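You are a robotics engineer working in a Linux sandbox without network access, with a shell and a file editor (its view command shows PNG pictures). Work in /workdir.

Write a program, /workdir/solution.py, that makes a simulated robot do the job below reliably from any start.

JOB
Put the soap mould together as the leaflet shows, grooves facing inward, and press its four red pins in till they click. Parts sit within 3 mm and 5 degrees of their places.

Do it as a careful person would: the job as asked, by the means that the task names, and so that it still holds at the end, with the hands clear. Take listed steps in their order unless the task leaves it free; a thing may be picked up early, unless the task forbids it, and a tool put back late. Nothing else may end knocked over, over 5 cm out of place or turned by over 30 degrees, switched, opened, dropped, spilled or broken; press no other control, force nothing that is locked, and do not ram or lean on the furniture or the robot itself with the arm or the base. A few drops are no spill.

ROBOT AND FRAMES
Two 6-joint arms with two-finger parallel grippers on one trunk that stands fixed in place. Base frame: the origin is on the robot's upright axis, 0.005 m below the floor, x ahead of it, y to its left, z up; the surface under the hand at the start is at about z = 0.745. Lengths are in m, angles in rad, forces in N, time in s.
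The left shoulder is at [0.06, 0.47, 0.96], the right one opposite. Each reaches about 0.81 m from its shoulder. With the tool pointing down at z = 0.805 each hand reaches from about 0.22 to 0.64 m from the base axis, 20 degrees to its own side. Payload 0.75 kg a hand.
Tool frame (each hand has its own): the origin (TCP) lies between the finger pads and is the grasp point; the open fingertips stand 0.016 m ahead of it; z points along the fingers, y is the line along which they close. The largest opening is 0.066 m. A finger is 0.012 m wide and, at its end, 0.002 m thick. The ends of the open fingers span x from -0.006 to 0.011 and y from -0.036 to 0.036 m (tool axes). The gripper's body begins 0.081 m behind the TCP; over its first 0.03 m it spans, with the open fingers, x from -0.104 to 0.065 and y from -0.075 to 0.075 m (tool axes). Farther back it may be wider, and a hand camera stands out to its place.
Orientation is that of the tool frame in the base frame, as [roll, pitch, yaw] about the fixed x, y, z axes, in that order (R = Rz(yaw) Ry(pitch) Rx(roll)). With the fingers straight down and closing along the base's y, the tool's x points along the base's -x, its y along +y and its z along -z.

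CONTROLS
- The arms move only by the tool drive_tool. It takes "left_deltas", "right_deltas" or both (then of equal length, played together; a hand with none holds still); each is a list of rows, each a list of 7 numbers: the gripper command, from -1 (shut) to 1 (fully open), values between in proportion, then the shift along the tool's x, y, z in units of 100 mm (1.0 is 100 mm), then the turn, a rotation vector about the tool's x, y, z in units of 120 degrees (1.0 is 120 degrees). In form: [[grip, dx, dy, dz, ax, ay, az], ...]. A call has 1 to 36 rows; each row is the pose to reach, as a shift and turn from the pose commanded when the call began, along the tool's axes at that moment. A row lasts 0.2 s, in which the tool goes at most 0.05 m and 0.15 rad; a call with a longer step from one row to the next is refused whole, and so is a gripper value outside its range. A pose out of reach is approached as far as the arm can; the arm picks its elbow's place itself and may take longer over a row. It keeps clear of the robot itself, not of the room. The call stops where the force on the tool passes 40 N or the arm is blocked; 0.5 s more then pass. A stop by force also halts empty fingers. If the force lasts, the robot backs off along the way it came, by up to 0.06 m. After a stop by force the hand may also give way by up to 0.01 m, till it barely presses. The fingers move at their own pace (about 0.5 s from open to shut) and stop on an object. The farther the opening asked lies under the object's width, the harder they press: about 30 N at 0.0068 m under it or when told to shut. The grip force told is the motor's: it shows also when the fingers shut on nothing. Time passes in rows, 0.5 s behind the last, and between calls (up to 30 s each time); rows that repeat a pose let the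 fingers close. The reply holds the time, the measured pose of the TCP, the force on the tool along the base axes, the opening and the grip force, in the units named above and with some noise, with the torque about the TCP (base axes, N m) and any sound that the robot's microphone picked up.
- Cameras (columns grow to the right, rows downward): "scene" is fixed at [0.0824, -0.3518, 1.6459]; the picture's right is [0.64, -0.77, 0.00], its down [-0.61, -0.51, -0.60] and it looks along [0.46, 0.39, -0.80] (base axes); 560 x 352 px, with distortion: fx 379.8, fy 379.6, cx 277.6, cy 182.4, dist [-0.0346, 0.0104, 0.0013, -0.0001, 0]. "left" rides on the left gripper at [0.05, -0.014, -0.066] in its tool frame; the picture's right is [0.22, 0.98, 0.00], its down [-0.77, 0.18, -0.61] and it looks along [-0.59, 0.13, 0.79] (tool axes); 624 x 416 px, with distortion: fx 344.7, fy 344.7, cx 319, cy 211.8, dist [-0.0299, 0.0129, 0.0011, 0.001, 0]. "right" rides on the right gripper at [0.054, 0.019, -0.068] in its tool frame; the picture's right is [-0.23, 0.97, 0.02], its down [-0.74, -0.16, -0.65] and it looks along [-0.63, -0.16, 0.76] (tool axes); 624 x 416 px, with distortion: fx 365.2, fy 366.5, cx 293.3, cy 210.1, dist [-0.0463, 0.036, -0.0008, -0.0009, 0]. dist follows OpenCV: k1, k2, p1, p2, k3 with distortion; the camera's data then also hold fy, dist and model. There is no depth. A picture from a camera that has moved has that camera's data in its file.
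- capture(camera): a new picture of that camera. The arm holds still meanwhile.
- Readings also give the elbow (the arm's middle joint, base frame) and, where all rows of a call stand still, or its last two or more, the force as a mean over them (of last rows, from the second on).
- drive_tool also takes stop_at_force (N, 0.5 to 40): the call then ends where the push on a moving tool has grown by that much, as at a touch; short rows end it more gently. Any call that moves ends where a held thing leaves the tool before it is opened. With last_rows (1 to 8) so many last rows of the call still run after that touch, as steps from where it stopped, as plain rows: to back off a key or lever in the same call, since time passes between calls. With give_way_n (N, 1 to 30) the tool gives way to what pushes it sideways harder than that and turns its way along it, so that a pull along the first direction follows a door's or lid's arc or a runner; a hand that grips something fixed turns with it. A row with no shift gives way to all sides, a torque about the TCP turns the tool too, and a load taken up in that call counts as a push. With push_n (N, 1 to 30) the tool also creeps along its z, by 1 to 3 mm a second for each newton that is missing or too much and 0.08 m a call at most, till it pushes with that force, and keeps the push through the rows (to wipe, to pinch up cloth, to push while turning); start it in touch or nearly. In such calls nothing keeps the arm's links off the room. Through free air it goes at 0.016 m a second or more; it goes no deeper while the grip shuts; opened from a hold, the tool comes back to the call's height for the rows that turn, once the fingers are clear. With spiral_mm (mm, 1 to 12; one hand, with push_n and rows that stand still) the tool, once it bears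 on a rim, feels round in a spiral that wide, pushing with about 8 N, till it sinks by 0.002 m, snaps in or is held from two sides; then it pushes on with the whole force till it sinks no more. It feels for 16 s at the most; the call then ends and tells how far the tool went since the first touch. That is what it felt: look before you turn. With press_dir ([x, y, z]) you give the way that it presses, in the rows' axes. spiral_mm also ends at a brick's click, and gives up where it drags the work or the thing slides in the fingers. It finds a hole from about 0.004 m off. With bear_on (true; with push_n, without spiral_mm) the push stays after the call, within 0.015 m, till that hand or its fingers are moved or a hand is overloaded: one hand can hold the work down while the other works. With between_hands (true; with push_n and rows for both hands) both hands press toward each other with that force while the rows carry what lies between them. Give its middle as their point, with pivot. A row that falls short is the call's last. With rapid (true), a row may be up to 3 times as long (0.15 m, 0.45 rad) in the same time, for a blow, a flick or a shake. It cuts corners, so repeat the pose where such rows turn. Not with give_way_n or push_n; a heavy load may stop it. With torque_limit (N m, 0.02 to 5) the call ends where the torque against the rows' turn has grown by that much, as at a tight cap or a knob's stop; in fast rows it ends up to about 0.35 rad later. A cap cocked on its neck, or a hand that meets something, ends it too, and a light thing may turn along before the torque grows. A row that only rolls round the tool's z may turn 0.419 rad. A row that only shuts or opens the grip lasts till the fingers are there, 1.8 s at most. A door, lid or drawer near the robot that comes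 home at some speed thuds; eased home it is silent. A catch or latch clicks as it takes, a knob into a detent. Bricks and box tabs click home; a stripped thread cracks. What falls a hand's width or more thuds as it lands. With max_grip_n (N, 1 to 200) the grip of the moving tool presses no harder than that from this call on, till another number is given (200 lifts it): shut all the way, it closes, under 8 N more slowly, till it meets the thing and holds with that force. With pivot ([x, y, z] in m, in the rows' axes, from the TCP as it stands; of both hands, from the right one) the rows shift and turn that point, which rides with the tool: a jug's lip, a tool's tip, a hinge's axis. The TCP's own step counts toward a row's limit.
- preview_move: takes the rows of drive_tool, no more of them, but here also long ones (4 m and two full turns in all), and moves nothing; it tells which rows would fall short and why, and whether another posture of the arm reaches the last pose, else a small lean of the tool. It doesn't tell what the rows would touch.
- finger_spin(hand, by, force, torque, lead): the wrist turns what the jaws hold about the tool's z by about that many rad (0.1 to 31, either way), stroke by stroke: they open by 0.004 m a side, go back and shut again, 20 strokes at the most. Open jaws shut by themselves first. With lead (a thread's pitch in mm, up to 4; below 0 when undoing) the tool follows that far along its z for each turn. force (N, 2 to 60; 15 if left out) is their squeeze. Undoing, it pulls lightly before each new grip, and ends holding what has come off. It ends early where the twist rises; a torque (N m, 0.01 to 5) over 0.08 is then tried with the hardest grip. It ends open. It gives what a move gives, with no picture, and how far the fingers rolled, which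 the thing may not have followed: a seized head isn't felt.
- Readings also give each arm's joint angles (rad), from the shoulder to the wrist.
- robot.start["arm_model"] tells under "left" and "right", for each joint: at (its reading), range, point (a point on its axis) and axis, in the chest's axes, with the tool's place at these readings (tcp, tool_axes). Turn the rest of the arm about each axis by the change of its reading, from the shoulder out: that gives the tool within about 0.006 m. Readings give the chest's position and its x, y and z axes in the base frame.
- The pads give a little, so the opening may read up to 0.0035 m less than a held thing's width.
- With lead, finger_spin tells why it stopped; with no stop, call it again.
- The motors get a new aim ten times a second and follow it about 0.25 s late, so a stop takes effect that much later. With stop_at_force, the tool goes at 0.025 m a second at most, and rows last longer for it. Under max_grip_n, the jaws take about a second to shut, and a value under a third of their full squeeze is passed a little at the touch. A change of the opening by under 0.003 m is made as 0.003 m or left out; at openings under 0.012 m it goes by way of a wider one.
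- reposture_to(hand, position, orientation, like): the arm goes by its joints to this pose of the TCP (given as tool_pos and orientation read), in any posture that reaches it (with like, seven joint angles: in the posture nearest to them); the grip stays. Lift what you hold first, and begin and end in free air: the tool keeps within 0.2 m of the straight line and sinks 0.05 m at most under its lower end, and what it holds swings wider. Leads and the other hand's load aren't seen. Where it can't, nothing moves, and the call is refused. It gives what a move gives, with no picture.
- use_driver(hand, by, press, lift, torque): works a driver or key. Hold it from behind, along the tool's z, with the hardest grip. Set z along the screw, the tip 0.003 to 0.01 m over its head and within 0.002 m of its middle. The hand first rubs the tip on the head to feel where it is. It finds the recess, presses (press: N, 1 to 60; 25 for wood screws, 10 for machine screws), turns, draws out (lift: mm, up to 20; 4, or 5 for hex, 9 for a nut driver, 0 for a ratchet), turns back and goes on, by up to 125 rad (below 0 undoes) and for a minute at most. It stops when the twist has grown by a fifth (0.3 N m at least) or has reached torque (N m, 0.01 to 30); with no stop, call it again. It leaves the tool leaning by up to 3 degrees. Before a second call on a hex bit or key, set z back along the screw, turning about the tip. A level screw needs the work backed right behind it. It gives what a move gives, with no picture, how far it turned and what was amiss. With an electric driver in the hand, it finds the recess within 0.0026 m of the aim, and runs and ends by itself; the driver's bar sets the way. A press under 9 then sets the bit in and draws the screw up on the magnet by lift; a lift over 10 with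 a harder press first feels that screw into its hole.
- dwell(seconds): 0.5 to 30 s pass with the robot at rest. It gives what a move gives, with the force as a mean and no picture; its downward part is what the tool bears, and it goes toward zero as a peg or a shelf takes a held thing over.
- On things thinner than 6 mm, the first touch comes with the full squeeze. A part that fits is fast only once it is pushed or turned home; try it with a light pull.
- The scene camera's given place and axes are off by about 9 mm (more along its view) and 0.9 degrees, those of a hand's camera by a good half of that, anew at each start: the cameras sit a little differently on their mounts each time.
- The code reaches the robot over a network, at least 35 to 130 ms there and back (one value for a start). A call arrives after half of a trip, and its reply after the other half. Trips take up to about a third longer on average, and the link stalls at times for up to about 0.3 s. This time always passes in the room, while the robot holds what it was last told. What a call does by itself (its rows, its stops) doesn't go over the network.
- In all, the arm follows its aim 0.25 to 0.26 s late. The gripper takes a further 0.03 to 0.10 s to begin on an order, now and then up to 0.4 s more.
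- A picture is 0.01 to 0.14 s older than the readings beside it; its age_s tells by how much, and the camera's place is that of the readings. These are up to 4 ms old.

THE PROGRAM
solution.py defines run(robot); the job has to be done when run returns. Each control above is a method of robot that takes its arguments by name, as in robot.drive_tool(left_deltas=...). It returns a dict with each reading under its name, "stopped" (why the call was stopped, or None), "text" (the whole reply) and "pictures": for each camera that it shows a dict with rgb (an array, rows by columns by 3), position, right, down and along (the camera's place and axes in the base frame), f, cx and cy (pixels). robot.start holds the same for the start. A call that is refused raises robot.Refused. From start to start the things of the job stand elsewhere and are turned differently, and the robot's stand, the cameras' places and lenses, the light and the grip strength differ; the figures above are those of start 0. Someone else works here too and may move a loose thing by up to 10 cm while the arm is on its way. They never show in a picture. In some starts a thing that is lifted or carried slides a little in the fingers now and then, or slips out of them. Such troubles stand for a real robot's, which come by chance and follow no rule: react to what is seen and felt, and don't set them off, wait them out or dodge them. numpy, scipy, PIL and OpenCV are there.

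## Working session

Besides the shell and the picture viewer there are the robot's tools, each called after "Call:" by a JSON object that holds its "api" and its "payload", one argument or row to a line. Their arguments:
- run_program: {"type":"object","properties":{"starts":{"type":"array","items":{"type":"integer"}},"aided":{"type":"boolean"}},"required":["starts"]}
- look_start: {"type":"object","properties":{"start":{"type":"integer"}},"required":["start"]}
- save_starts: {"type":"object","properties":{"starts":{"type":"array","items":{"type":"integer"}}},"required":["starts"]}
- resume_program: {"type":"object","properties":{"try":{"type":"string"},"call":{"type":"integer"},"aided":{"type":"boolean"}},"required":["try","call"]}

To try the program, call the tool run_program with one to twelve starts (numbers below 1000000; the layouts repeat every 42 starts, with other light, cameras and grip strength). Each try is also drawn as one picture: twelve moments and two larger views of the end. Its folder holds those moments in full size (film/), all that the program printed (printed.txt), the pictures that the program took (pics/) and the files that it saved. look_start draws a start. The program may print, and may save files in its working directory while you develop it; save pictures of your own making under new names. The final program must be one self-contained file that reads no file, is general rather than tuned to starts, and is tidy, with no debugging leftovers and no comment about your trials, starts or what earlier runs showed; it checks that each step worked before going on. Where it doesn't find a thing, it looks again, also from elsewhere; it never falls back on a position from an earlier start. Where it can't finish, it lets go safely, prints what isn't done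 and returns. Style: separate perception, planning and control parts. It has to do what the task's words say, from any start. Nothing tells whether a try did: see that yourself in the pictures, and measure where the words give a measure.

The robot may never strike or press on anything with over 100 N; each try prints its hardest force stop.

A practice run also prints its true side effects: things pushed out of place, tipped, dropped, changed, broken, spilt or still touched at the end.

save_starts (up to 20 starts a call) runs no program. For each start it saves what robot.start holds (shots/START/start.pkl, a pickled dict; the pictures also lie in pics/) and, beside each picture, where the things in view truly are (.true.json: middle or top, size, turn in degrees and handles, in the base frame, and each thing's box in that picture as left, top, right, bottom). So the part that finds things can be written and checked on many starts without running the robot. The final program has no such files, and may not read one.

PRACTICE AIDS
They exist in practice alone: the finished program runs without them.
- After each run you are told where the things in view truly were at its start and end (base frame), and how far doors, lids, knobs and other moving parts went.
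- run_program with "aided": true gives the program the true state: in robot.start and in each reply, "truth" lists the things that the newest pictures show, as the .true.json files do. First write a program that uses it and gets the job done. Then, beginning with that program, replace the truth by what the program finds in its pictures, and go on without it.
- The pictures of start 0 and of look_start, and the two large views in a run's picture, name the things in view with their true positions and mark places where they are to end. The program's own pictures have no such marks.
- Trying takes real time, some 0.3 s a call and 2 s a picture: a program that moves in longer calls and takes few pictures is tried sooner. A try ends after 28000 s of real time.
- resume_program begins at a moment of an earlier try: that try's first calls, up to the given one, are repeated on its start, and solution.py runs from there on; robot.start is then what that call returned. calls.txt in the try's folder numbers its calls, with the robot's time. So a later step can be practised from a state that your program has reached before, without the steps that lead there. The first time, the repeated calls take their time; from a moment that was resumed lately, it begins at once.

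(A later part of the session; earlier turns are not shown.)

```bash
cd /workdir && cat src/i_driver.py src/j_skills.py
```

```text
# ==================================================================================================
# Control: driving the soft arms. A joint moves only once its command leads it by more than its
# play. Pure shifts are carried out precisely; turns are not, and very small ones are left out.
# ==================================================================================================

ROW_SHIFT, ROW_TURN = 0.1, 120 * DEG  # the units of drive_tool
LEAST_TURN = 0.011
FREE_PACE, LOADED_PACE, SLOW_PACE = (0.042, 0.13), (0.036, 0.12), (0.012, 0.06)  # most in one row
JOINT_GRAIN = np.array([0.6, 0.8, 1.0, 1.2, 1.2, 1.2]) * 1e-3  # the least motion that shows
SAG = np.array([0, -10, 5, 2, -5, 0]) * 1e-3  # the lead that bears the arm's weight
PLAY = np.array([4.2, 27.5, 6.3, 2.3, 2.3, 3.0]) * 1e-3  # the shoulder's is per metre of reach
STIFFNESS = np.array([90, 290, 200, 55, 75, 40])  # N m per rad
EASE = np.array([0.6, 0.85, 0.5, 0, 0, 0])  # the share of its play by which an idle joint may be led
DOUBT = 0.006  # how far the record of a joint's command may be out
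DRAG_DOWN, WALL_WEIGHT = 2.3, 0.9  # N, as they show at the wrist


def read_joints(reading, side):
    """Joint angles that agree with the tool's reading and, where that is coarse, with their own."""
    tcp = frame(Rotation.from_euler("xyz", reading[f"{side}_orientation"]).as_matrix(),
                np.subtract(reading[f"{side}_tool_pos"], SHOULDER[side]))
    joints = solve_joints(tcp)
    misfit = np.copysign(np.delete(reading[f"{side}_joint angles"], 2), joints) - joints
    slopes = (solve_joints(nudge(tcp, 1e-6 * np.eye(6)[3:])) - joints) / 1e-6
    return joints + np.linalg.solve(slopes @ slopes.T + np.eye(3), slopes @ misfit) @ slopes


def play(joints):
    return PLAY * [1, length(link_frames(joints)[3][:2, 3]), 1, 1, 1, 1]


class Driver:
    """Turns joint paths into rows for drive_tool, and keeps the arms' models up to date."""

    def __init__(self, robot):
        self.robot, self.arms = robot, []
        for side in SIDES:
            tool = shift(*SHOULDER[side]) @ link_frames(read_joints(robot.start, side))[-1]
            picture = robot.capture(camera=side)["pictures"][side]
            self.arms.append(Arm(side, inverse(tool) @ camera_pose(picture), picture))
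        self.push, self.clicks = {}, 0
        self.take_in(robot.start)
        self.command = {arm: arm.joints - SAG for arm in self.arms}
        self.jaws = {arm: FULL_OPENING for arm in self.arms}
        self.drift = {}  # by how much the record has been amended, for an arm that is hemmed in

    def take_in(self, reading):
        self.reading = {key: value for key, value in reading.items() if key != "pictures"}  #DBG
        self.clicks += any(sound in reading.get("text", "") for sound in ("snap", "click"))
        for arm in self.arms:
            arm.joints, arm.opening = read_joints(reading, arm.side), reading[f"{arm.side}_opening"]
            wrist = apply(arm.tool(), [0, 0, -WRIST_TO_TCP])
            wrench = np.r_[reading[f"{arm.side}_ft_force"], reading[f"{arm.side}_wrist_torque"]]
            torque = -arm.jacobian(wrist)[:, 1] @ wrench
            self.push[arm] = torque / length(wrist[:2] - arm.mount[:2, 3]) - DRAG_DOWN
            if arm.load:
                arm.load.pose = arm.tool() @ arm.hold
                self.push[arm] += WALL_WEIGHT * ("wall" in arm.load.kind)

    def capture(self, arm=None):
        name = arm.side if arm else "scene"
        return View(self.robot.capture(camera=name)["pictures"][name], self.arms, arm)

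    def send(self, arm, commands, **options):
        """Plays joint commands, one to a row; tells whether all of them ran."""
        start, stopped = arm.joints, False
        for first in range(0, len(commands), 36):
            origin = link_frames(self.command[arm] + SAG)[-1]
            poses = link_frames(np.array(commands[first:first + 36]) + SAG)[-1]
            rows = offset(inverse(origin) @ poses, np.eye(4))
            for row, previous in zip(rows, [np.zeros(6), *rows]):
                if length(row[3:] - previous[3:]) < LEAST_TURN:
                    row[3:] = previous[3:]
            grip = np.full(len(rows), np.clip(2 * self.jaws[arm] / FULL_OPENING - 1, -1, 1))
            deltas = np.c_[grip, rows[:, :3] / ROW_SHIFT, rows[:, 3:] / ROW_TURN]
            try:
                reply = self.robot.drive_tool(**{f"{arm.side}_deltas": deltas.tolist()}, **options)
            except self.robot.Refused as refusal:
                raise Setback(f"the {arm.side} arm refused a move") from refusal
            self.take_in(reply)
            self.command[arm] = solve_joints(origin @ nudge(np.eye(4), rows[-1])) - SAG
            if stopped := bool(reply["stopped"]):
                break
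        if stopped:
            self.command[arm] = arm.joints - SAG
        elif self.push[arm] < 1.5:
            self.reckon_command(arm, start, [*commands[:-1], self.command[arm]])
        for hand in self.arms:
            if hand.load and hand.opening < EMPTY_OPENING:
                raise Setback(f"the {hand.load.kind} slipped out of the {hand.side} hand")
        return not stopped

    def reckon_command(self, arm, start, commands):
        """Renews the record of the command from where the joints are and which way they came."""
        expected, width, motion = start, play(arm.joints), arm.joints - start
        for command in commands:
            expected = np.clip(expected, command - width, command + width)
        unforeseen = (expected == start) & (np.abs(motion) > 2.5 * JOINT_GRAIN)
        lead = np.where(unforeseen, np.sign(motion) * width, commands[-1] - expected)
        amendment = arm.joints + lead - commands[-1]
        if arm in self.drift:
            amendment = np.clip(self.drift[arm] + amendment, -DOUBT, DOUBT) - self.drift[arm]
            self.drift[arm] += amendment
        self.command[arm] = commands[-1] + amendment

    def hem_in(self, arm, hemmed=True):
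        """Notes whether the tool may be held back by what it touches, so that trims don't wind it up."""
        if hemmed:
            self.drift.setdefault(arm, np.zeros(6))
        else:
            self.drift.pop(arm, None)

    def rows(self, arm, commands, pace):
        """Thins a path of joint commands out to as few rows as the pace allows."""
        commands = joint_path([self.command[arm], *commands], 0.008)
        poses = link_frames(commands)[-1]
        steps = offset(poses[1:], poses[:-1])
        time = np.r_[0, np.cumsum((length(steps.reshape(-1, 2, 3)) / pace).max(1))]
        count = int(time[-1]) + 1
        return [*commands[np.searchsorted(time, np.arange(1, count) * time[-1] / count)], commands[-1]]

    def transit(self, arm, way):
        self.hem_in(arm, False)
        rows = self.rows(arm, way[1:], LOADED_PACE if arm.load else FREE_PACE)
        if not self.send(arm, rows + rows[-1:]) or travel(arm.joints, way[-1]) > 0.25:
            raise Setback(f"the {arm.side} arm was stopped on its way")

    def glide(self, arm, goal, pace=SLOW_PACE, **options):
        """Takes up the joints' play, then moves the tool along a straight line."""
        twist = offset(goal, arm.tool())
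        count = int(max(length(twist[:3]) / pace[0], length(twist[3:]) / pace[1])) + 1
        path = arm.solve(nudge(arm.tool(), np.linspace(0, twist, count + 1)))
        if joint_margin(path).min() < min(joint_margin(arm.joints) - 0.02, -0.08):
            raise Setback(f"the {arm.side} arm cannot reach that far")
        commands, reached = [self.command[arm]], arm.joints
        for joints in path[1:]:
            moving = np.abs(joints - reached) > JOINT_GRAIN
            lead = np.sign(joints - reached) * play(joints)
            for aim in (reached, joints) if len(commands) == 1 else (joints,):
                commands.append(np.where(moving, aim + lead, commands[-1]))
            reached = np.where(moving, joints, reached)
        return self.send(arm, joint_path(commands, 0.14)[1:], **options)

    def best_shift(self, arm, slopes, wanted, guess):
        """The pure shift of the command that does most of what is wanted, and what it leaves undone."""
        joints_per_shift = np.linalg.inv(arm.jacobian(arm.tool()[:3, 3]))[:, :3]
        widths = np.outer((0.8, 1.15), play(arm.joints))[:, None]
        slack = np.clip(self.command[arm] - arm.joints, -play(arm.joints), play(arm.joints))
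        present = self.command[arm] - arm.joints + slack * (widths / play(arm.joints) - 1)
        for reach, step in ((0.008, 0.0008), (0.0012, 0.0002)):
            shifts = guess + grid(*[span(reach, step)] * 3)
            leads = present + shifts @ joints_per_shift.T
            left = wanted - (leads - np.clip(leads, -widths, widths)) @ slopes.T
            shrug = np.maximum(widths - leads, 0)[0, :, 1]  # the shoulder is best kept ready to sink
            best = np.argmin((left ** 2).sum(2).mean(0) + length(shifts) / 0.04 + shrug / 0.012)
            guess = shifts[best]
        return guess, left[:, best].mean(0)

    def best_command(self, arm, slopes, wanted):
        """The command that does what is wanted with the fewest joints, reversed as little as may be."""
        present, width, options = self.command[arm] - arm.joints, play(arm.joints), []
        for used in grid(*[(0, 1)] * 6):
            columns = slopes * used
            change = np.linalg.solve(columns.T @ columns + np.eye(6) / 0.1 ** 2, columns.T @ wanted)
            scatter = 0.3 * JOINT_GRAIN ** 2 + (0.08 * (np.sign(change) * width - present)) ** 2
            cost = np.sum((columns @ change - wanted) ** 2) + (columns ** 2 @ scatter).sum()
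            options.append((cost, change))
        change = min(options, key=lambda option: option[0])[1]
        at_ease = np.clip(present, -EASE * width, EASE * width)
        return arm.joints + np.where(change != 0, change + np.sign(change) * width, at_ease)

    def trim(self, arm, points, misses, weights, may_turn=True):
        """Makes up small misses of points that ride with the tool, if it can by a pure shift."""
        slopes = np.vstack([weight @ arm.jacobian(point)[:3] for point, weight in zip(points, weights)])
        wanted = (weights @ misses[..., None]).ravel()
        step, left = self.best_shift(arm, slopes, wanted, misses.mean(0))
        if not may_turn or np.abs(left).max() < 0.9:
            note("   shift", step / MM, left)  #DBG
            return self.shift_by(arm, step)
        command = self.best_command(arm, slopes, wanted)
        poses = link_frames(np.array([self.command[arm], command]))[-1]
        rows = self.rows(arm, [command], FREE_PACE)
        if length(offset(*poses)[3:]) < 1.5 * LEAST_TURN:  # so go by a detour within the shoulder's play
            detour = 1.5 * np.copysign(play(arm.joints), arm.joints - command) * np.eye(6)[1]
            rows = [command + detour, command]
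        note("   turn", (command - self.command[arm]) * 1e3, len(rows))  #DBG
        return self.send(arm, rows)

    def shift_by(self, arm, step):
        steps = np.linspace(0, step, int(length(step) / 0.005) + 2)[1:]
        pose = link_frames(self.command[arm] + SAG)[-1]
        return self.send(arm, solve_joints(shift(*steps.T) @ pose) - SAG)

    def settle(self, arm, goal, marks, tolerances, riding=np.eye(4), tries=5):
        """Trims a frame that rides with the tool to a goal, till its marks are within tolerances."""
        weights = goal[:3, :3].T / np.array(tolerances)[..., None]
        for attempt in range(tries + 1):
            points, patience = apply(arm.tool() @ riding, marks), 1 + 0.5 * attempt / max(tries, 1)
            misses = apply(goal, marks) - points
            note("  settle", misses[:2] @ goal[:3, :3] / MM, self.push[arm])  #DBG
            if np.abs(weights @ misses[..., None]).max() < patience:
                return True
            if attempt < tries:
                self.trim(arm, points, misses, weights / patience)
        return False

    def press(self, arm, point, aim, force):
        """Shifts a point that rides with the tool to an aim, where it is to bear down with a force."""
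        slopes = arm.jacobian(point)[:3]
        bend = -force * slopes[2] / STIFFNESS
        lead = bend + np.clip(bend / 0.004, -1, 1) * play(arm.joints)
        return self.shift_by(arm, aim - point + slopes @ (arm.joints + lead - self.command[arm]))

    def drag(self, arm, goal):
        """Commands a pose, however far the tool trails it."""
        return self.send(arm, self.rows(arm, [arm.solve(goal)], (0.003, 0.02)))

    def set_jaws(self, arm, opening, rows=2):
        self.jaws[arm] = opening
        self.send(arm, [self.command[arm]] * rows)
# ==================================================================================================
# Control: looking, picking and handing over
# ==================================================================================================

TIP_AND_PALM = np.array([[0, 0, 0.01], [0, 0, -0.05], [0.06, 0, 0.01]])  # marks to steer a hand by


class Skills:
    def __init__(self, driver, bench):
        self.driver, self.bench = driver, bench

    def go(self, arm, posture):
        """Takes an arm to a posture through free air, sending the other one to rest if need be."""
        other = self.bench.other(arm)
        crowded = gap_between(arm.balls(posture, loaded=True), other.balls()) < ELBOW_ROOM
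        way = plan_transit(self.bench, arm, posture)
        if (crowded or way is None) and not other.load:
            if (away := plan_transit(self.bench, other, other.rest)) is not None:
                self.driver.transit(other, away)
                way = plan_transit(self.bench, arm, posture)
        if way is None:
            raise Setback(f"the {arm.side} arm finds no free way")
        self.driver.transit(arm, way)

    def stand_by(self, arm, postures, part=None):
        """Takes the free hand to where it can watch a part while the other arm takes some postures."""
        self.driver.jaws[arm] = arm.opening = FULL_OPENING
        self.go(arm, plan_watch(self.bench, arm, postures, part))

    def look(self, arm, target, distance, earlier=()):
        self.driver.jaws[arm] = arm.opening = FULL_OPENING
        self.go(arm, plan_look(self.bench, arm, target, distance, earlier))
        return self.driver.capture(arm)

    def reach(self, arm, goal, tolerance):
        """Takes the open hand straight to a pose, to within a tolerance across its fingers."""
        tolerances = np.array([[2, 1, 2], [9, 4, 9], [9, 3, 9]]) * tolerance
        ran, touching = self.driver.glide(arm, goal, stop_at_force=20), self.driver.push[arm] > 5
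        if not ran or touching and length(offset(arm.tool(), goal)[:3]) > 0.004:
            raise Setback(f"the {arm.side} hand met something")
        self.driver.hem_in(arm, touching)
        self.driver.settle(arm, goal, TIP_AND_PALM, tolerances, tries=3)

    def rise(self, arm, height=HOVER):
        self.driver.glide(arm, shift(z=height) @ arm.tool())
< truncated lines 266-317 >
...sp.widths)
            self.release(giver, 0.018)
        finally:
            idle = giver if taker.load else taker
            driver.glide(idle, plan_retreat(bench, idle), LOADED_PACE)

    def put_down(self, arm, goal):
        driver, part = self.driver, arm.load
        self.go(arm, arm.solve(shift(z=HOVER + 0.02) @ goal))
        for height in (0.02, *np.arange(0.012, -0.011, -0.003)):
            if not driver.glide(arm, shift(z=height) @ goal) or driver.push[arm] > 3:
                break
        self.release(arm, 0.02)
        part.pose = goal @ arm.hold
        self.rise(arm)

    def press_home(self, pin):
        """Bears down on a pin with the shut fingertips, harder and harder till it clicks."""
        driver, bench = self.driver, self.bench
        arm, goal = plan_press(bench, pin)
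        edge = apply(inverse(goal), pin.top)
        driver.jaws[arm] = 0
        self.go(arm, arm.solve(shift(z=HOVER) @ goal))
        self.stand_by(bench.other(arm), [arm.joints, arm.solve(goal)], pin)
        self.inspect(pin)
        if pin.checked:
            return
        goal = shift(*pin.top - apply(goal, edge)) @ goal
        self.reach(arm, shift(z=0.006) @ goal, 0.7 * MM)
        driver.hem_in(arm)
        clicks, force, home = driver.clicks, 2, pin.top[2] - bench.misses(pin)[0, 2]
        point = apply(arm.tool(), edge)
        while driver.clicks == clicks and force < 36 and point[2] > home - 0.004:
            ran = driver.press(arm, point, np.r_[pin.top[:2], point[2] - 0.002], force)
            before, point = point, apply(arm.tool(), edge)
            note(" press", force, driver.push[arm], (point - np.r_[pin.top[:2], home]) / MM, np.array(driver.reading[f"{arm.side}_ft_force"]))  #DBG
            sunk = before[2] - point[2]
            force = max(force + 3 * (sunk < 0.0015) - 3 * (sunk > 0.004), 2) if ran else np.inf
        if driver.clicks > clicks and force < 36:  # the catch takes a little short of home
            driver.press(arm, point, np.r_[pin.top[:2], point[2] - 0.002], force)
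        pin.checked = driver.clicks > clicks or abs(point[2] - home) < 0.0035
        pin.pose = bench.seat_pose("pin", pin.seat) @ shift(z=0 if pin.checked else max(point[2] - home, 0))
        driver.press(arm, point, point + [0, 0, 0.006], -3)
        self.rise(arm)

    def inspect(self, part):
        """Measures where a part that has been let go in the mould has come to rest."""
        bench = self.bench
        views = [self.driver.capture(arm) for arm in bench.arms]
        found = find_seated(views, bench, part)
        keep("placed", views, part, bench.parts)  #DBG
        if found:
            track_mould(views, bench)
            bench.judge(part)
        if not found or part.seat is None:
            raise Setback(f"the {part.kind} does not sit in its place")

    def draw_base(self, arm, tool, hook, distance):
        """Hooks the shut fingers behind the liner and draws the base toward the robot."""
        driver, base = self.driver, self.bench.base
        way, fingers = -base.pose[:3, 1], finger_points(0, np.linspace(FINGERTIP, 0, 17)).reshape(-1, 3)
        low = apply(inverse(base.pose) @ tool, fingers) - hook
        slack = low[low[:, 2] < LINER[2] * MM, 1].min()
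        driver.jaws[arm] = 0
        self.go(arm, arm.solve(shift(z=HOVER) @ tool))
        self.reach(arm, shift(z=0.01) @ tool, 1.5 * MM)
        driver.glide(arm, shift(z=-0.004) @ tool)
        for aim in np.arange(0.004, slack + distance + 0.04, 0.004):
            ran = driver.drag(arm, shift(*aim * way) @ shift(z=-0.008) @ tool)
            moved = arm.tool()[:3, 3] - tool[:3, 3]
            note(" drag", aim / MM, moved @ base.pose[:3, :3] / MM, np.array(driver.reading[f"{arm.side}_ft_force"]))  #DBG
            if not ran or moved @ way > slack + distance - 0.003:
                break
        base.pose = drawn(base, hook, moved @ way - slack)
        self.rise(arm)


# ==================================================================================================
# Control: setting a part into its seat while the other hand's camera watches
# ==================================================================================================

OVER, UNDER = 0.0025, 0.003  # how far over a gate a part is lined up, and how far under it is then sent
STEP_DOWN = 0.005  # so little that a part which is caught bears only a few newtons
FLOOR = (0.0, "base")  # the seat itself, taken as a gate
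HOOK_TILT = 0.05  # so that one notch of a short wall takes hold before the other


class Fitting:
    """One hand's work of setting its load into a seat.

    The part is turned only in free air; among the other parts it is guided by pure shifts.
    """

    def __init__(self, skills, arm, index):
        self.skills, self.driver, self.bench = skills, skills.driver, skills.bench
        self.arm, self.part, self.index = arm, arm.load, index
        self.gates = GATES[self.part.kind]
        self.catches = dict.fromkeys([*self.gates, FLOOR], 0)  # how often it was caught at each
        self.seen = False  # whether the part has been made out since it was carried
        self.choose_variant(0)
        self.aim_at(self.gates[0])

    def choose_variant(self, reluctance):
        arm, variants = self.arm, seat_variants(self.part)[0]
        costs = place_costs(self.bench, arm, self.part, self.index, grasp_of(arm), 0.03)[:, 0]
        costs += reluctance * travel(arm.joints, arm.solve(self.seat @ variants @ inverse(arm.hold)))
        if not np.isfinite(costs.min()):
            raise Setback(f"the {self.part.kind} has slid too far in the fingers")
        self.variant = variants[costs.argmin()]

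    def aim_at(self, gate, ends=slice(None)):
        """Aims some ends at a gate: clear of the liner, and elsewhere a little otherwise after a catch."""
        count = self.catches[gate]
        spiral = 0.15 * count * np.array([np.cos(2.4 * count), np.sin(2.4 * count)])
        self.aside = MM * np.array([0, -0.7 - 0.5 * min(count, 4)] if gate[1] == "base" else spiral)
        self.gate, self.level, self.ends = gate, gate[0] * MM * self.part.scale, ends

    @property
    def seat(self):
        return self.bench.seat_pose(self.part.kind, self.index)

    def goal(self, height, tilt=0.0):
        """Where the part should be with its lower end at a height over the gate."""
        height += self.level + abs(tilt) * CORNER_Y * MM
        berth = self.bench.berth(self.part.kind, self.index, self.gate)
        return berth @ shift(*self.aside, height) @ turn("y", tilt) @ self.variant

    def leads(self):
        """The part's points that are to pass the gate, and their ways to where they are to pass it."""
        passing = self.seat @ shift(*self.aside, self.level) @ self.variant
        proper, actual = self.bench.crossings(self.part.kind, self.index, self.gate)[:, self.ends]
        points = apply(self.part.pose @ inverse(passing), proper)
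        return points, actual - points

    def pending(self):
        """Which of these points are not through."""
        ways = self.leads()[1]
        return (ways[:, 2] < 0.0012) | (length(ways[:, :2]) > 0.008)

    def splay(self):
        """How far the parts at the gate stand outward of their places."""
        proper, actual = self.bench.crossings(self.part.kind, self.index, self.gate)
        return ((actual - proper) * unit(proper - proper.mean(0))).sum(1)

    def watch(self):
        """Measures the part and the mould anew; tells whether the part was made out."""
        views = [self.driver.capture(arm) for arm in self.bench.arms]
        found = find_load(views, self.bench, self.arm, carried=not self.seen)
        self.seen |= found
        keep("watch", views, self.part, self.bench.parts)  #DBG
        track_mould(views, self.bench, self.arm if found else None)
        note(" AT", self.level / MM, -self.leads()[1] @ self.seat[:3, :3] / MM, "push", self.driver.push[self.arm], "" if found else "BLIND")  #DBG
        keep("watch", views, self.part, self.bench.parts)  #DBG
        return found

    def approach(self):
        arm, watcher = self.arm, self.bench.other(self.arm)
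        heights = OVER, -self.level, HOVER + 0.015 - self.level
        postures = [arm.solve(self.goal(height) @ inverse(arm.hold)) for height in heights]
        self.skills.go(arm, postures[-1])
        self.skills.stand_by(watcher, postures)
        self.watch()
        self.choose_variant(1.0)

    def line_up(self, tilt=0.0):
        """Brings the part through free air to just over its first gate."""
        def steer(height, tries, slack):
            tolerances = np.array([[0.55, 0.45, 1.6]] * (len(marks) - 1) + [[2, 1.2, 9]]) * MM * slack
            return self.driver.settle(arm, self.goal(height, tilt), marks, tolerances, arm.hold, tries)

        arm, marks = self.arm, self.part.marks
        self.driver.hem_in(arm, False)
        self.driver.glide(arm, self.goal(0.012, tilt) @ inverse(arm.hold))
        self.watch()
        steer(max(-self.leads()[1][:, 2].max(), 0.006), 3, 1.5)
        self.guide(OVER, trims=0)
        for attempt in range(4):
            if not self.watch():
                raise Setback(f"the {self.part.kind} cannot be made out in the {arm.side} hand")
            if attempt == 3 or steer(OVER, 0, 1 + 0.2 * attempt):
                break
            steer(OVER, 5, 1)
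        self.driver.hem_in(arm)

    def guide(self, height, leading=slice(None), force=2, trims=4):
        """Shifts the part till its leading points are a height over the gate, or under it, or it bears."""
        def rise():
            depths = self.leads()[1][leading, 2]
            return height + (depths.min() if height < 0 else depths.max())

        for extra in range(-int(abs(rise()) / STEP_DOWN), trims + 1):
            (points, ways), extra = self.leads(), max(extra, 0)
            centred = length(ways.mean(0)[:2]) < (0.4 + 0.08 * extra) * MM
            if rise() > -1 * MM if height < 0 else centred and abs(rise()) < 1.5 * MM:
                break
            step = np.clip(rise() - 0.6 * MM * extra * (height < 0), -STEP_DOWN, 2 * STEP_DOWN)
            misses = np.tile(np.r_[ways.mean(0)[:2], step], (len(points), 1))
            weights = np.tile(np.diag([1 / 0.45, 1 / 0.45, 1 / 1.2]) / MM, (len(points), 1, 1))
            self.driver.trim(self.arm, points, misses, weights, may_turn=False)
            note("  guide", height / MM, -self.leads()[1] @ self.seat[:3, :3] / MM, self.driver.push[self.arm])  #DBG
            lag = (self.leads()[0] - points)[:, 2].mean() - step
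            if lag > 1.5 * MM and self.driver.push[self.arm] > force:
                break

    def feel(self, end):
        """Slides a point that bears lightly on a rim toward its opening."""
        way = unit(self.leads()[1][end] * [1, 1, 0])
        for _ in range(8):
            note("  feel", self.leads()[1][end] / MM, self.driver.push[self.arm])  #DBG
            if not self.pending()[end] or self.leads()[1][end] @ way < -0.2 * MM:
                break
            self.driver.shift_by(self.arm, 1.2 * MM * way)
        self.watch()

    def thread(self, gate, ends=slice(None)):
        """Takes some ends of the part through a gate; tells whether the way down is open."""
        first, at_liner = gate == self.gates[0], gate[1] == "base"
        for hop in range(3):
            self.aim_at(gate, ends)
            leading, over = self.pending(), 0 if hop and at_liner else OVER
            if leading.any() and (hop or not first):
                self.guide(over, leading, trims=0)
                self.watch()
                self.guide(over, leading)
            self.guide(-UNDER, force=2 if first else 3.5)
            self.watch()
            for end in range(0 if "wall" in self.part.kind else len(leading)):  # loose walls would follow
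                if self.pending()[end] and length(self.leads()[1][end]) < 0.005:
                    self.feel(end)
            if not self.pending().any():
                note("THROUGH", self.part.kind, self.index, self.gate, "attempt", self.catches[gate])  #DBG
                return True
            note("CAUGHT", self.part.kind, self.index, self.gate)  #DBG
            self.catches[gate] += 1
            if first and self.pending().all():
                break
        return at_liner and not first

    def draw_in(self, end):
        """Hooks one notch of a short wall over a long wall that stands too far out, and draws that in."""
        side = np.sign(apply(inverse(self.seat), self.leads()[0][end])[0])
        note("DRAWIN", end, self.splay() / MM)  #DBG
        self.line_up(side * HOOK_TILT)
        if self.thread(self.gates[0]) and self.thread(self.gates[1], [end]):
            for _ in range(3):
                if self.splay()[end] > 0.3 * MM:
                    play = (NOTCH_WIDTH - WALL_THICKNESS) / 2 * MM
                    self.aside = np.array([-side * (self.splay()[end] + play), 0])
                    self.level -= self.leads()[1][0, 2]
                    self.guide(0)
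                    self.watch()

    def go_in(self):
        draws = 0
        for _ in range(7):
            if self.part.kind == "short wall" and self.splay().sum() > (1.1 + 0.3 * draws) * MM:
                self.draw_in(self.splay().argmax())
                draws += 1
            else:
                self.line_up()
                if all(self.thread(gate) for gate in self.gates):
                    return
            self.aim_at(self.gates[0])
            self.guide(0.005, trims=0)
        raise Setback(f"the {self.part.kind} does not go in")

    def set_down(self):
        if self.part.kind == "pin":  # it would jam if it were held all the way
            return self.guide(0.012 - self.level)
        self.aim_at(FLOOR)
        if self.part.kind != "long wall":
            self.aside = np.zeros(2)
            return self.guide(-0.1 * MM, force=5)
        for inward in np.array([0.15, 0.9, 1.6]) * MM:  # till both ends are near the liner
            self.aside = np.array([0, inward])
            self.guide(0)
            self.watch()
            if (self.leads()[1] @ self.seat[:3, 1]).max() < inward + 0.6 * MM:
                break

    def let_go(self):
        part = self.part
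        self.skills.release(self.arm, 0.026 if part.kind == "long wall" else 0.014)
        part.pose, part.seat = part.pose @ inverse(self.variant), self.index
        self.skills.rise(self.arm)

    def perform(self):
        self.approach()
        checkpoint(self.skills.job, "over")  #DBG
        try:
            self.go_in()
            self.set_down()
        except Setback:
            self.aim_at(self.gates[0])
            if not self.pending().any():  # to lift it now could carry other parts along
                self.let_go()
            raise
        self.let_go()
        if self.part.kind != "pin":
            self.driver.set_jaws(self.arm, FULL_OPENING, rows=1)
            self.skills.inspect(self.part)
```

```bash
cd /workdir && cat src/k_job.py
```

```text
# ==================================================================================================
# The job
# ==================================================================================================

NOMINAL_TABLE = 0.745
MOST_STEPS, MOST_SETBACKS = 150, 8  # in all, and in a row
MOST_SETBACKS = 4  #DBG
SURVEYS = (((0.28, 0.02), (0.34, 0.24), (0.56, 0.22), (0.47, 0.35), (0.6, 0.44), (0.38, 0.46)),
           ((0.36, 0.08), (0.22, 0.16), (0.26, 0.38), (0.5, 0.56), (0.7, 0.5), (0.68, 0.3), (0.45, 0.2)))


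class Job:
    def __init__(self, robot):
        self.driver = Driver(robot)
        self.bench = Bench(self.driver.arms, NOMINAL_TABLE)
        self.skills = Skills(self.driver, self.bench)
        self.skills.job = self  #DBG
        self.router = None
        self.agenda = [self.get_bearings, self.take_stock, self.draw_base_near]  # to do before going on
        self.reviewed = False  # whether the mould has been looked over since it was last touched

    def locate_base(self):
        bench, views = self.bench, [self.driver.capture()]
        for arm in bench.arms:
            self.skills.go(arm, arm.rest)
        base = None if bench.setbacks else find_base(views + [self.driver.capture()], bench.table)
        for x, y in np.roll([(0.46, 0.06), (0.46, -0.06), (0.46, 0.2), (0.46, -0.2), (0.36, 0.01)],
                            -bench.setbacks, 0):
            if base is None:
                arm = bench.arms[int(y < 0)]
                base = find_base([self.skills.look(arm, np.array([x, y, bench.table]), 0.42)], bench.table)
                self.skills.go(arm, arm.rest)
        if base is None:
            raise Setback("the mould's base is not to be seen")
        bench.base = base

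    def get_bearings(self):
        """Finds the base, and calibrates both arms on it."""
        bench, views = self.bench, []
        for arm in bench.arms:
            arm.set_errors(0 * arm.errors)
        self.locate_base()
        for arm in bench.arms:
            for posture in plan_calibration(bench, arm, 11):
                self.skills.go(arm, posture)
                views.append(self.driver.capture(arm))
            self.skills.go(arm, arm.rest)
        views = calibrate(bench.arms, bench.base, views)
        if min(sum(view.arm is arm for view in views) for arm in bench.arms) < 8 - bench.setbacks:
            raise Setback("the pictures of the base disagree")
        bench.table, bench.home = bench.base.pose[2, 3], bench.base.pose
        bench.parts = [bench.base, find_leaflet(views + [self.driver.capture()], bench)]

    def look_at_mould(self, count=2):
        """Finds the mould anew in at least so many views, and gives them."""
        bench, views = self.bench, []
        for distance, arm in itertools.product((0.3, 0.36, 0.44), bench.arms):
            if not arm.load:
                views.append(self.skills.look(arm, bench.base.middle, distance, views))
                if len(views) >= count and find_mould(views, bench):
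                    return views
        raise Setback("the mould is not to be found")

    def take_stock(self, views=()):
        """Looks over the table for the loose things, and again from elsewhere if any are lacking."""
        bench, views = self.bench, list(views)
        for targets in SURVEYS:
            for arm, sign in zip(bench.arms, (1, -1)):
                for target in np.c_[np.multiply(targets, [1, sign]), [bench.table] * len(targets)]:
                    if bench.outline is None or bench.inset(target) > -0.03:
                        views.append(self.skills.look(arm, target, 0.35))
                self.skills.go(arm, arm.rest)
            keep("stock", views, bench)  #DBG
            bench.outline = find_outline(views, bench.table)
            bench.fence = find_fence(bench.outline)
            find_stock(views, bench)
            note("STOCK", len(bench.parts), [kind for kind in SEATS if lacking(bench, kind)])  #DBG
            sure = all(part.quality > GOOD for part in bench.loose)
            if sure and not any(lacking(bench, kind) for kind in (*SEATS, "block")):
                break

    def draw_base_near(self):
        for _ in range(3):
            if plan := plan_draw(self.bench):
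                self.skills.draw_base(*plan)
                self.look_at_mould()

    def review(self):
        views = self.look_at_mould(4)
        keep("review", views, self.bench)  #DBG
        review_mould(views, self.bench)
        self.reviewed = True

    def recover(self):
        """Gets the hands clear after a setback, and looks at things anew."""
        bench = self.bench
        self.get_clear()
        views = self.look_at_mould()
        if any(arm.load for arm in bench.arms):
            review_mould(views, bench)
        else:
            self.take_stock(views)

    def get_clear(self):
        bench = self.bench
        for arm in bench.arms:
            if arm.load and arm.opening < EMPTY_OPENING:
                bench.parts.remove(arm.load)
                arm.load = None
        for arm in bench.arms:
            if bench.clearance(*arm.balls(loaded=True)) < ELBOW_ROOM / 2:
                self.skills.rise(arm)

    def advance(self):
        """Takes the next step toward filling one of the seats whose turn it is."""
        bench, skills, self.reviewed = self.bench, self.skills, False
        kinds, indices = zip(*bench.due_seats)
        for arm in bench.arms:
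            if arm.load and arm.load.kind != kinds[0]:
                return skills.put_down(arm, plan_lay_aside(bench, arm))
        for part in bench.mould[1:]:
            if not part.checked and not any(arm.load for arm in bench.arms):
                return skills.press_home(part)
        if not self.router or self.router.sample.kind != kinds[0]:
            self.router = Router(bench, kinds[0])
        step = self.router.next_step(indices)
        note("ROUTE", harness.rdesc(step))  #DBG
        if step.action == "pick":
            skills.pick(step.arm, step.part, step.target)
        elif step.action == "hand over":
            skills.hand_over(step.arm, step.target)
        elif step.action == "put down":
            skills.put_down(step.arm, step.target)
        else:
            Fitting(skills, step.arm, step.target).perform()

    def work(self):
        bench, fewest = self.bench, len(self.bench.open_seats)
        for _ in range(MOST_STEPS):
            if bench.setbacks >= MOST_SETBACKS or self.reviewed and not bench.open_seats:
                break
            try:
                if self.agenda:
                    self.agenda[0]()
                    self.agenda.pop(0)
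                elif bench.open_seats:
                    self.advance()
                else:
                    self.review()
                checkpoint(self, f"step{14 - len(bench.open_seats)}")  #DBG
            except Setback as setback:
                print(f"Setback: {setback}.")
                note("SETBACK", setback)  #DBG
                bench.setbacks += 1
                for arm in bench.arms:
                    arm.failures += 1
                if bench.parts and self.recover not in self.agenda:
                    self.agenda.insert(0, self.recover)
                checkpoint(self, "setback")  #DBG
            if len(bench.open_seats) < fewest:
                bench.setbacks, fewest = 0, len(bench.open_seats)
        self.finish()

    def finish(self):
        """Lays down what is still held, takes the hands away and tells how the job stands."""
        bench = self.bench
        with suppress(Setback):
            self.get_clear()
        for arm in bench.arms:
            with suppress(Setback):
                if arm.load:
                    self.skills.put_down(arm, plan_lay_aside(bench, arm))
            with suppress(Setback):
                self.skills.go(arm, arm.rest)
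        undone = [kind for kind, _ in bench.open_seats]
        undone += [part.kind for part in bench.parts if part.checked and not bench.sits(part)]
        for kind in SEATS:
            if kind in undone:
                print(f"Not done: {undone.count(kind)} of the {kind}s are not in place.")
        if not undone:
            print("The mould is put together and its pins are pressed home.")
        note("FINISH", undone)  #DBG


def run(robot):
    Job(robot).work()
```

```bash
cd /workdir && python tools/build.py && sed -n 44,100p src/j_skills.py
```

```text
{}
2781 lines
    def rise(self, arm, height=HOVER):
        self.driver.glide(arm, shift(z=height) @ arm.tool())

    def grip(self, arm, part, width):
        self.driver.set_jaws(arm, 0, rows=4)
        note(" grip", arm.opening / MM, width / MM, self.driver.reading[f"{arm.side}_gripper_force"])  #DBG
        if not max(width - 0.0055, EMPTY_OPENING) < arm.opening < width + 0.003:
            self.driver.set_jaws(arm, max(width, arm.opening) + 0.012)
            raise Setback(f"the {arm.side} hand missed the {part.kind}")
        arm.load, arm.hold, arm.failures = part, inverse(arm.tool()) @ part.pose, 0

    def release(self, arm, room):
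        arm.load = None
        self.driver.set_jaws(arm, min(arm.opening + room, FULL_OPENING), rows=3)
        self.driver.hem_in(arm, False)

    def pick(self, arm, part, grasp):
        driver, bench = self.driver, self.bench
        variant = pick_variants(part)[0][pick_costs(bench, arm, part, grasp[None]).argmin()]
        overview = self.look(arm, part.middle, 0.15 + 0.3 * part.size[0])
        if not track_part([overview], bench, part):
            raise Setback(f"the {part.kind} is not where it was")
        self.go(arm, arm.solve(shift(z=HOVER) @ part.pose @ variant @ grasp.poses))
        close_up = driver.capture(arm)
        if not track_part([overview, close_up], bench, part) or belied([close_up], bench, [part]):
            raise Setback(f"the {part.kind} has been moved")
        goal = part.pose @ variant @ grasp.poses
        driver.jaws[arm] = pick_openings(bench, part, goal[None], grasp.widths[None])[0][0]
        goal = shift(z=max(bench.table - lowest_tip(goal, driver.jaws[arm]) - 0.5 * MM, 0)) @ goal
        self.reach(arm, shift(z=0.03) @ goal, 1.2 * MM)
        self.reach(arm, goal, 0.8 * MM)
        self.grip(arm, part, grasp.widths)
        arm.hold = arm.hold @ variant
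        self.rise(arm, HOVER + 0.01)

    def hand_over(self, giver, grasp):
        driver, bench = self.driver, self.bench
        taker, part = bench.other(giver), giver.load
        self.go(giver, giver.solve(plan_meeting(bench, giver, grasp) @ inverse(giver.hold)))
        self.stand_by(taker, [giver.joints])
        views = [driver.capture(taker), driver.capture(giver)]
        find_load(views, bench, giver, carried=True)
        self.go(taker, taker.solve(part.pose @ grasp.poses @ shift(z=-HOVER)))
        views.append(driver.capture(taker))
        found = find_load(views, bench, giver)
        keep("hold", views, part, bench.parts)  #DBG
        if not found:
            raise Setback(f"the {part.kind} cannot be made out in the {giver.side} hand")
        goal = part.pose @ grasp.poses
        driver.jaws[taker] = grasp.widths + 0.014
        try:
            self.reach(taker, goal @ shift(z=-0.03), 2 * MM)
            self.reach(taker, goal, 0.8 * MM)
            self.grip(taker, part, grasp.widths)
            self.release(giver, 0.018)
        finally:
            idle = giver if taker.load else taker
```

Call:
{"api": "run_program", "payload": {
  "starts": [0,5,13,14,4,9],
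  "aided": true
}}

```text
start 0: the program ran to its end; ended at 1418 s after 1174 calls; force stops 0; side effects: none; picture: runs/026_start0/film.png
truly, at the start (base frame, m): long mould wall middle [0.535, 0.209, 0.766], turned 4.0 degrees; short mould wall middle [0.575, 0.333, 0.766], turned -30.0 degrees; long mould wall middle [0.544, 0.25, 0.766], turned 1.0 degrees; short mould wall middle [0.667, 0.45, 0.766], turned -165.0 degrees; long divider middle [0.552, -0.195, 0.772], turned 165.0 degrees; long divider middle [0.544, -0.223, 0.772], turned 165.0 degrees; short divider middle [0.536, -0.251, 0.772], turned 165.0 degrees; short divider middle [0.529, -0.278, 0.772], turned 165.0 degrees; short divider middle [0.521, -0.306, 0.772], turned 165.0 degrees; short divider middle [0.514, -0.334, 0.772], turned 165.0 degrees; locking pin middle [0.361, 0.232, 0.752], turned -144.0 degrees; locking pin middle [0.392, -0.185, 0.752], turned 157.0 degrees; locking pin middle [0.387, -0.024, 0.752], turned 135.0 degrees; locking pin middle [0.393, -0.276, 0.752], turned -155.0 degrees; pin block middle [0.356, 0.028, 0.761], turned -96.0 degrees; mould base middle [0.535, 0.008, 0.756], turned -92.0 degrees
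truly, at the end (base frame, m): long mould wall middle [0.453, 0.011, 0.783], turned -92.0 degrees; short mould wall middle [0.541, 0.122, 0.783], turned 178.0 degrees; long mould wall middle [0.619, 0.005, 0.783], turned 88.0 degrees; short mould wall middle [0.531, -0.106, 0.783], turned -2.0 degrees; long divider middle [0.511, 0.009, 0.786], turned -92.0 degrees; long divider middle [0.562, 0.007, 0.786], turned -92.0 degrees; short divider middle [0.539, 0.073, 0.786], turned -2.0 degrees; short divider middle [0.535, -0.013, 0.786], turned 178.0 degrees; short divider middle [0.534, -0.056, 0.786], turned 178.0 degrees; short divider middle [0.538, 0.03, 0.786], turned 178.0 degrees; locking pin middle [0.623, 0.119, 0.788], turned 166.0 degrees; locking pin middle [0.458, 0.126, 0.788], turned 47.0 degrees; locking pin middle [0.613, -0.109, 0.788], turned 128.0 degrees; locking pin middle [0.448, -0.102, 0.788], turned -177.0 degrees; divider holder middle [0.531, -0.268, 0.755], turned -105.0 degrees
The mould is put together and its pins are pressed home.

start 5: the program ran to its end; ended at 1134 s after 807 calls; force stops 1, the hardest at 40 N; side effects: none; picture: runs/026_start5/film.png
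truly, at the start (base frame, m): long mould wall middle [0.555, 0.402, 0.763], turned 161.0 degrees; short mould wall middle [0.631, 0.137, 0.763], turned 156.0 degrees; long mould wall middle [0.581, 0.212, 0.763], turned -3.0 degrees; short mould wall middle [0.64, 0.28, 0.763], turned 152.0 degrees; long divider middle [0.523, -0.255, 0.77], turned -45.0 degrees; long divider middle [0.502, -0.276, 0.77], turned 135.0 degrees; short divider middle [0.482, -0.297, 0.77], turned 135.0 degrees; short divider middle [0.461, -0.317, 0.77], turned 135.0 degrees; short divider middle [0.44, -0.338, 0.77], turned 135.0 degrees; short divider middle [0.419, -0.359, 0.77], turned -44.0 degrees; locking pin middle [0.301, -0.061, 0.749], turned 127.0 degrees; locking pin middle [0.399, 0.199, 0.749], turned -110.0 degrees; locking pin middle [0.303, -0.163, 0.75], turned 118.0 degrees; locking pin middle [0.309, -0.275, 0.75], turned -138.0 degrees; pin block middle [0.336, -0.039, 0.759], turned -100.0 degrees; divider holder middle [0.471, -0.307, 0.752], turned -135.0 degrees
truly, at the end (base frame, m): long mould wall middle [0.587, -0.042, 0.781], turned 76.0 degrees; short mould wall middle [0.477, -0.134, 0.781], turned -14.0 degrees; long mould wall middle [0.423, 0.0, 0.781], turned -104.0 degrees; short mould wall middle [0.533, 0.092, 0.781], turned 166.0 degrees; long divider middle [0.527, -0.254, 0.77], turned -46.0 degrees; long divider middle [0.506, -0.274, 0.77], turned 134.0 degrees; short divider middle [0.486, -0.294, 0.77], turned 134.0 degrees; short divider middle [0.465, -0.314, 0.77], turned 134.0 degrees; short divider middle [0.444, -0.335, 0.77], turned 134.0 degrees; short divider middle [0.424, -0.356, 0.77], turned -46.0 degrees; locking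 pin middle [0.301, -0.061, 0.749], turned 127.0 degrees; locking pin middle [0.616, 0.072, 0.786], turned 87.0 degrees; locking pin middle [0.452, 0.113, 0.786], turned -138.0 degrees; divider holder middle [0.474, -0.305, 0.752], turned -136.0 degrees
Setback: the right hand missed the pin.
Setback: the right arm finds no free way.
Setback: the right hand missed the pin.
Setback: the right hand missed the pin.
Not done: 1 of the pins are not in place.
Not done: 2 of the long dividers are not in place.
Not done: 4 of the short dividers are not in place.

start 13: the program ran to its end; ended at 1368 s after 1166 calls; force stops 2, the hardest at 40 N; side effects: sm long0 is still touched; sm cross1 is still touched; picture: runs/026_start13/film.png
truly, at the start (base frame, m): long mould wall middle [0.548, 0.304, 0.762], turned -2.0 degrees; short mould wall middle [0.53, 0.254, 0.762], turned -1.0 degrees; long mould wall middle [0.536, 0.196, 0.762], turned 0.0 degrees; short mould wall middle [0.489, 0.395, 0.762], turned 154.0 degrees; long divider middle [0.46, -0.259, 0.768], turned -168.0 degrees; long divider middle [0.466, -0.288, 0.768], turned -168.0 degrees; short divider middle [0.472, -0.317, 0.768], turned -168.0 degrees; short divider middle [0.478, -0.346, 0.768], turned -168.0 degrees; short divider middle [0.484, -0.375, 0.768], turned -168.0 degrees; short divider middle [0.49, -0.405, 0.768], turned -168.0 degrees; locking pin middle [0.361, 0.203, 0.747], turned -152.0 degrees; locking pin middle [0.363, -0.191, 0.747], turned 142.0 degrees; locking pin middle [0.335, 0.116, 0.747], turned 118.0 degrees; locking pin middle [0.311, -0.031, 0.747], turned 154.0 degrees; pin block middle [0.35, 0.012, 0.757], turned -92.0 degrees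; mould base middle [0.535, -0.006, 0.751], turned -101.0 degrees
truly, at the end (base frame, m): long mould wall middle [0.617, -0.076, 0.781], turned 77.0 degrees; short mould wall middle [0.559, 0.059, 0.782], turned 167.0 degrees; long mould wall middle [0.45, -0.037, 0.785], turned -103.0 degrees; short mould wall middle [0.507, -0.172, 0.784], turned -13.0 degrees; long divider middle [0.508, -0.051, 0.797], turned 77.0 degrees; long divider middle [0.559, -0.062, 0.785], turned 77.0 degrees; short divider middle [0.472, -0.317, 0.768], turned -168.0 degrees; short divider middle [0.53, -0.078, 0.799], turned -13.0 degrees; short divider middle [0.539, -0.035, 0.792], turned 167.0 degrees; short divider middle [0.52, -0.122, 0.798], turned -13.0 degrees; locking pin middle [0.643, 0.04, 0.785], turned 109.0 degrees; locking pin middle [0.591, -0.19, 0.786], turned -138.0 degrees; locking pin middle [0.424, -0.153, 0.79], turned 112.0 degrees; locking pin middle [0.476, 0.078, 0.789], turned 176.0 degrees; mould base middle [0.533, -0.056, 0.754], turned -103.0 degrees; pin block middle [0.35, 0.012, 0.757], turned -92.0 degrees
Setback: the short divider cannot be made out in the right hand.
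Setback: the right arm cannot reach that far.
Setback: the mould is not to be found.
Setback: the mould is not to be found.
Setback: the mould is not to be found.
Not done: 2 of the short dividers are not in place.

start 14: the program ran to its end; ended at 1710 s after 1405 calls; force stops 0; side effects: none; picture: runs/026_start14/film.png
truly, at the start (base frame, m): long mould wall middle [0.494, 0.453, 0.762], turned -178.0 degrees; short mould wall middle [0.487, 0.509, 0.762], turned 1.0 degrees; long mould wall middle [0.532, 0.34, 0.762], turned 7.0 degrees; short mould wall middle [0.436, 0.41, 0.762], turned -175.0 degrees; long divider middle [0.614, -0.111, 0.768], turned 156.0 degrees; long divider middle [0.602, -0.138, 0.768], turned 156.0 degrees; short divider middle [0.59, -0.165, 0.768], turned 156.0 degrees; short divider middle [0.579, -0.191, 0.768], turned 156.0 degrees; short divider middle [0.567, -0.218, 0.768], turned 156.0 degrees; short divider middle [0.555, -0.244, 0.768], turned 156.0 degrees; locking pin middle [0.324, -0.043, 0.748], turned 143.0 degrees; locking pin middle [0.417, -0.19, 0.748], turned -103.0 degrees; locking pin middle [0.353, 0.329, 0.748], turned 159.0 degrees; locking pin middle [0.363, 0.234, 0.748], turned 68.0 degrees; pin block middle [0.355, 0.092, 0.757], turned -88.0 degrees; mould base middle [0.52, 0.099, 0.752], turned -88.0 degrees
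truly, at the end (base frame, m): long mould wall middle [0.436, 0.094, 0.779], turned -87.0 degrees; short mould wall middle [0.515, 0.213, 0.779], turned -177.0 degrees; long mould wall middle [0.604, 0.102, 0.779], turned 93.0 degrees; short mould wall middle [0.525, -0.017, 0.779], turned 2.0 degrees; long divider middle [0.495, 0.097, 0.782], turned -87.0 degrees; long divider middle [0.546, 0.099, 0.782], turned -87.0 degrees; short divider middle [0.52, 0.12, 0.782], turned 3.0 degrees; short divider middle [0.522, 0.076, 0.782], turned 3.0 degrees; short divider middle [0.518, 0.163, 0.782], turned 3.0 degrees; short divider middle [0.523, 0.033, 0.782], turned 2.0 degrees; locking pin middle [0.441, -0.021, 0.784], turned -168.0 degrees; locking pin middle [0.608, -0.013, 0.784], turned -150.0 degrees; locking pin middle [0.431, 0.21, 0.784], turned 82.0 degrees; locking pin middle [0.598, 0.217, 0.784], turned 92.0 degrees; pin block middle [0.355, 0.092, 0.757], turned -88.0 degrees
Setback: the short wall slipped out of the left hand.
The mould is put together and its pins are pressed home.

start 4: the program ran to its end; ended at 1173 s after 994 calls; force stops 0; side effects: none; picture: runs/026_start4/film.png
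truly, at the start (base frame, m): long mould wall middle [0.487, 0.187, 0.764], turned -14.0 degrees; short mould wall middle [0.556, 0.275, 0.764], turned -16.0 degrees; long mould wall middle [0.536, 0.244, 0.764], turned 165.0 degrees; short mould wall middle [0.526, 0.41, 0.764], turned 106.0 degrees; long divider middle [0.522, -0.264, 0.77], turned 2.0 degrees; long divider middle [0.523, -0.292, 0.77], turned -178.0 degrees; short divider middle [0.524, -0.32, 0.77], turned -178.0 degrees; short divider middle [0.525, -0.348, 0.77], turned -178.0 degrees; short divider middle [0.526, -0.376, 0.77], turned -178.0 degrees; short divider middle [0.527, -0.405, 0.77], turned -178.0 degrees; locking pin middle [0.378, 0.099, 0.751], turned -159.0 degrees; locking pin middle [0.319, -0.062, 0.751], turned 4.0 degrees; locking pin middle [0.301, -0.146, 0.751], turned -149.0 degrees; locking pin middle [0.348, -0.224, 0.751], turned -66.0 degrees; pin block middle [0.329, 0.031, 0.759], turned -94.0 degrees; divider holder middle [0.525, -0.334, 0.753], turned -88.0 degrees
truly, at the end (base frame, m): long mould wall middle [0.42, -0.004, 0.781], turned -99.0 degrees; short mould wall middle [0.517, 0.094, 0.781], turned 171.0 degrees; long mould wall middle [0.58, -0.029, 0.781], turned 81.0 degrees; short mould wall middle [0.483, -0.128, 0.781], turned -9.0 degrees; long divider middle [0.525, -0.022, 0.783], turned 81.0 degrees; long divider middle [0.476, -0.013, 0.783], turned -99.0 degrees; short divider middle [0.524, -0.32, 0.77], turned -178.0 degrees; short divider middle [0.358, -0.357, 0.762], turned -90.0 degrees; short divider middle [0.526, -0.376, 0.77], turned -178.0 degrees; short divider middle [0.527, -0.405, 0.77], turned -178.0 degrees; locking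 pin middle [0.597, 0.082, 0.785], turned 115.0 degrees; locking pin middle [0.404, -0.115, 0.786], turned 135.0 degrees; locking pin middle [0.563, -0.14, 0.785], turned -107.0 degrees; locking pin middle [0.437, 0.106, 0.786], turned -153.0 degrees; divider holder middle [0.525, -0.334, 0.753], turned -88.0 degrees
Setback: the right arm cannot reach that far.
Setback: the right arm cannot reach that far.
Setback: the right arm cannot reach that far.
Setback: the right arm cannot reach that far.
Not done: 4 of the short dividers are not in place.

start 9: the program ran to its end; ended at 726 s after 617 calls; force stops 0; side effects: none; picture: runs/026_start9/film.png
truly, at the start (base frame, m): long mould wall middle [0.493, 0.2, 0.769], turned -2.0 degrees; short mould wall middle [0.421, 0.311, 0.769], turned 2.0 degrees; long mould wall middle [0.489, 0.236, 0.769], turned -3.0 degrees; short mould wall middle [0.608, 0.439, 0.769], turned -113.0 degrees; long divider middle [0.516, -0.257, 0.775], turned -164.0 degrees; long divider middle [0.524, -0.284, 0.775], turned -164.0 degrees; short divider middle [0.531, -0.311, 0.775], turned 15.0 degrees; short divider middle [0.539, -0.338, 0.775], turned -164.0 degrees; short divider middle [0.546, -0.365, 0.775], turned -164.0 degrees; short divider middle [0.554, -0.392, 0.775], turned 16.0 degrees; locking pin middle [0.313, 0.02, 0.756], turned 136.0 degrees; locking pin middle [0.321, 0.179, 0.756], turned 105.0 degrees; locking pin middle [0.369, 0.084, 0.756], turned 165.0 degrees; locking pin middle [0.333, -0.133, 0.756], turned -76.0 degrees; pin block middle [0.347, -0.02, 0.765], turned -88.0 degrees; mould base middle [0.534, -0.02, 0.76], turned -100.0 degrees
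truly, at the end (base frame, m): long mould wall middle [0.454, -0.008, 0.786], turned -100.0 degrees; short mould wall middle [0.411, 0.479, 0.769], turned 90.0 degrees; long mould wall middle [0.618, -0.035, 0.786], turned 78.0 degrees; short mould wall middle [0.608, 0.439, 0.769], turned -113.0 degrees; long divider middle [0.516, -0.257, 0.775], turned -164.0 degrees; long divider middle [0.524, -0.284, 0.775], turned -164.0 degrees; short divider middle [0.531, -0.311, 0.775], turned 15.0 degrees; short divider middle [0.539, -0.338, 0.775], turned -164.0 degrees; short divider middle [0.546, -0.365, 0.775], turned -164.0 degrees; short divider middle [0.554, -0.392, 0.775], turned 16.0 degrees; locking pin middle [0.313, 0.02, 0.756], turned 136.0 degrees; locking pin middle [0.321, 0.179, 0.756], turned 105.0 degrees; locking pin middle [0.369, 0.084, 0.756], turned 165.0 degrees; locking pin middle [0.333, -0.133, 0.756], turned -76.0 degrees; divider holder middle [0.535, -0.324, 0.758], turned -74.0 degrees
Setback: the long wall does not sit in its place.
Setback: the short wall slipped out of the left hand.
Setback: the left arm cannot reach that far.
Setback: the left arm cannot reach that far.
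Setback: the left arm cannot reach that far.
Not done: 2 of the long walls are not in place.
Not done: 2 of the short walls are not in place.
Not done: 4 of the pins are not in place.
Not done: 2 of the long dividers are not in place.
Not done: 4 of the short dividers are not in place.
```

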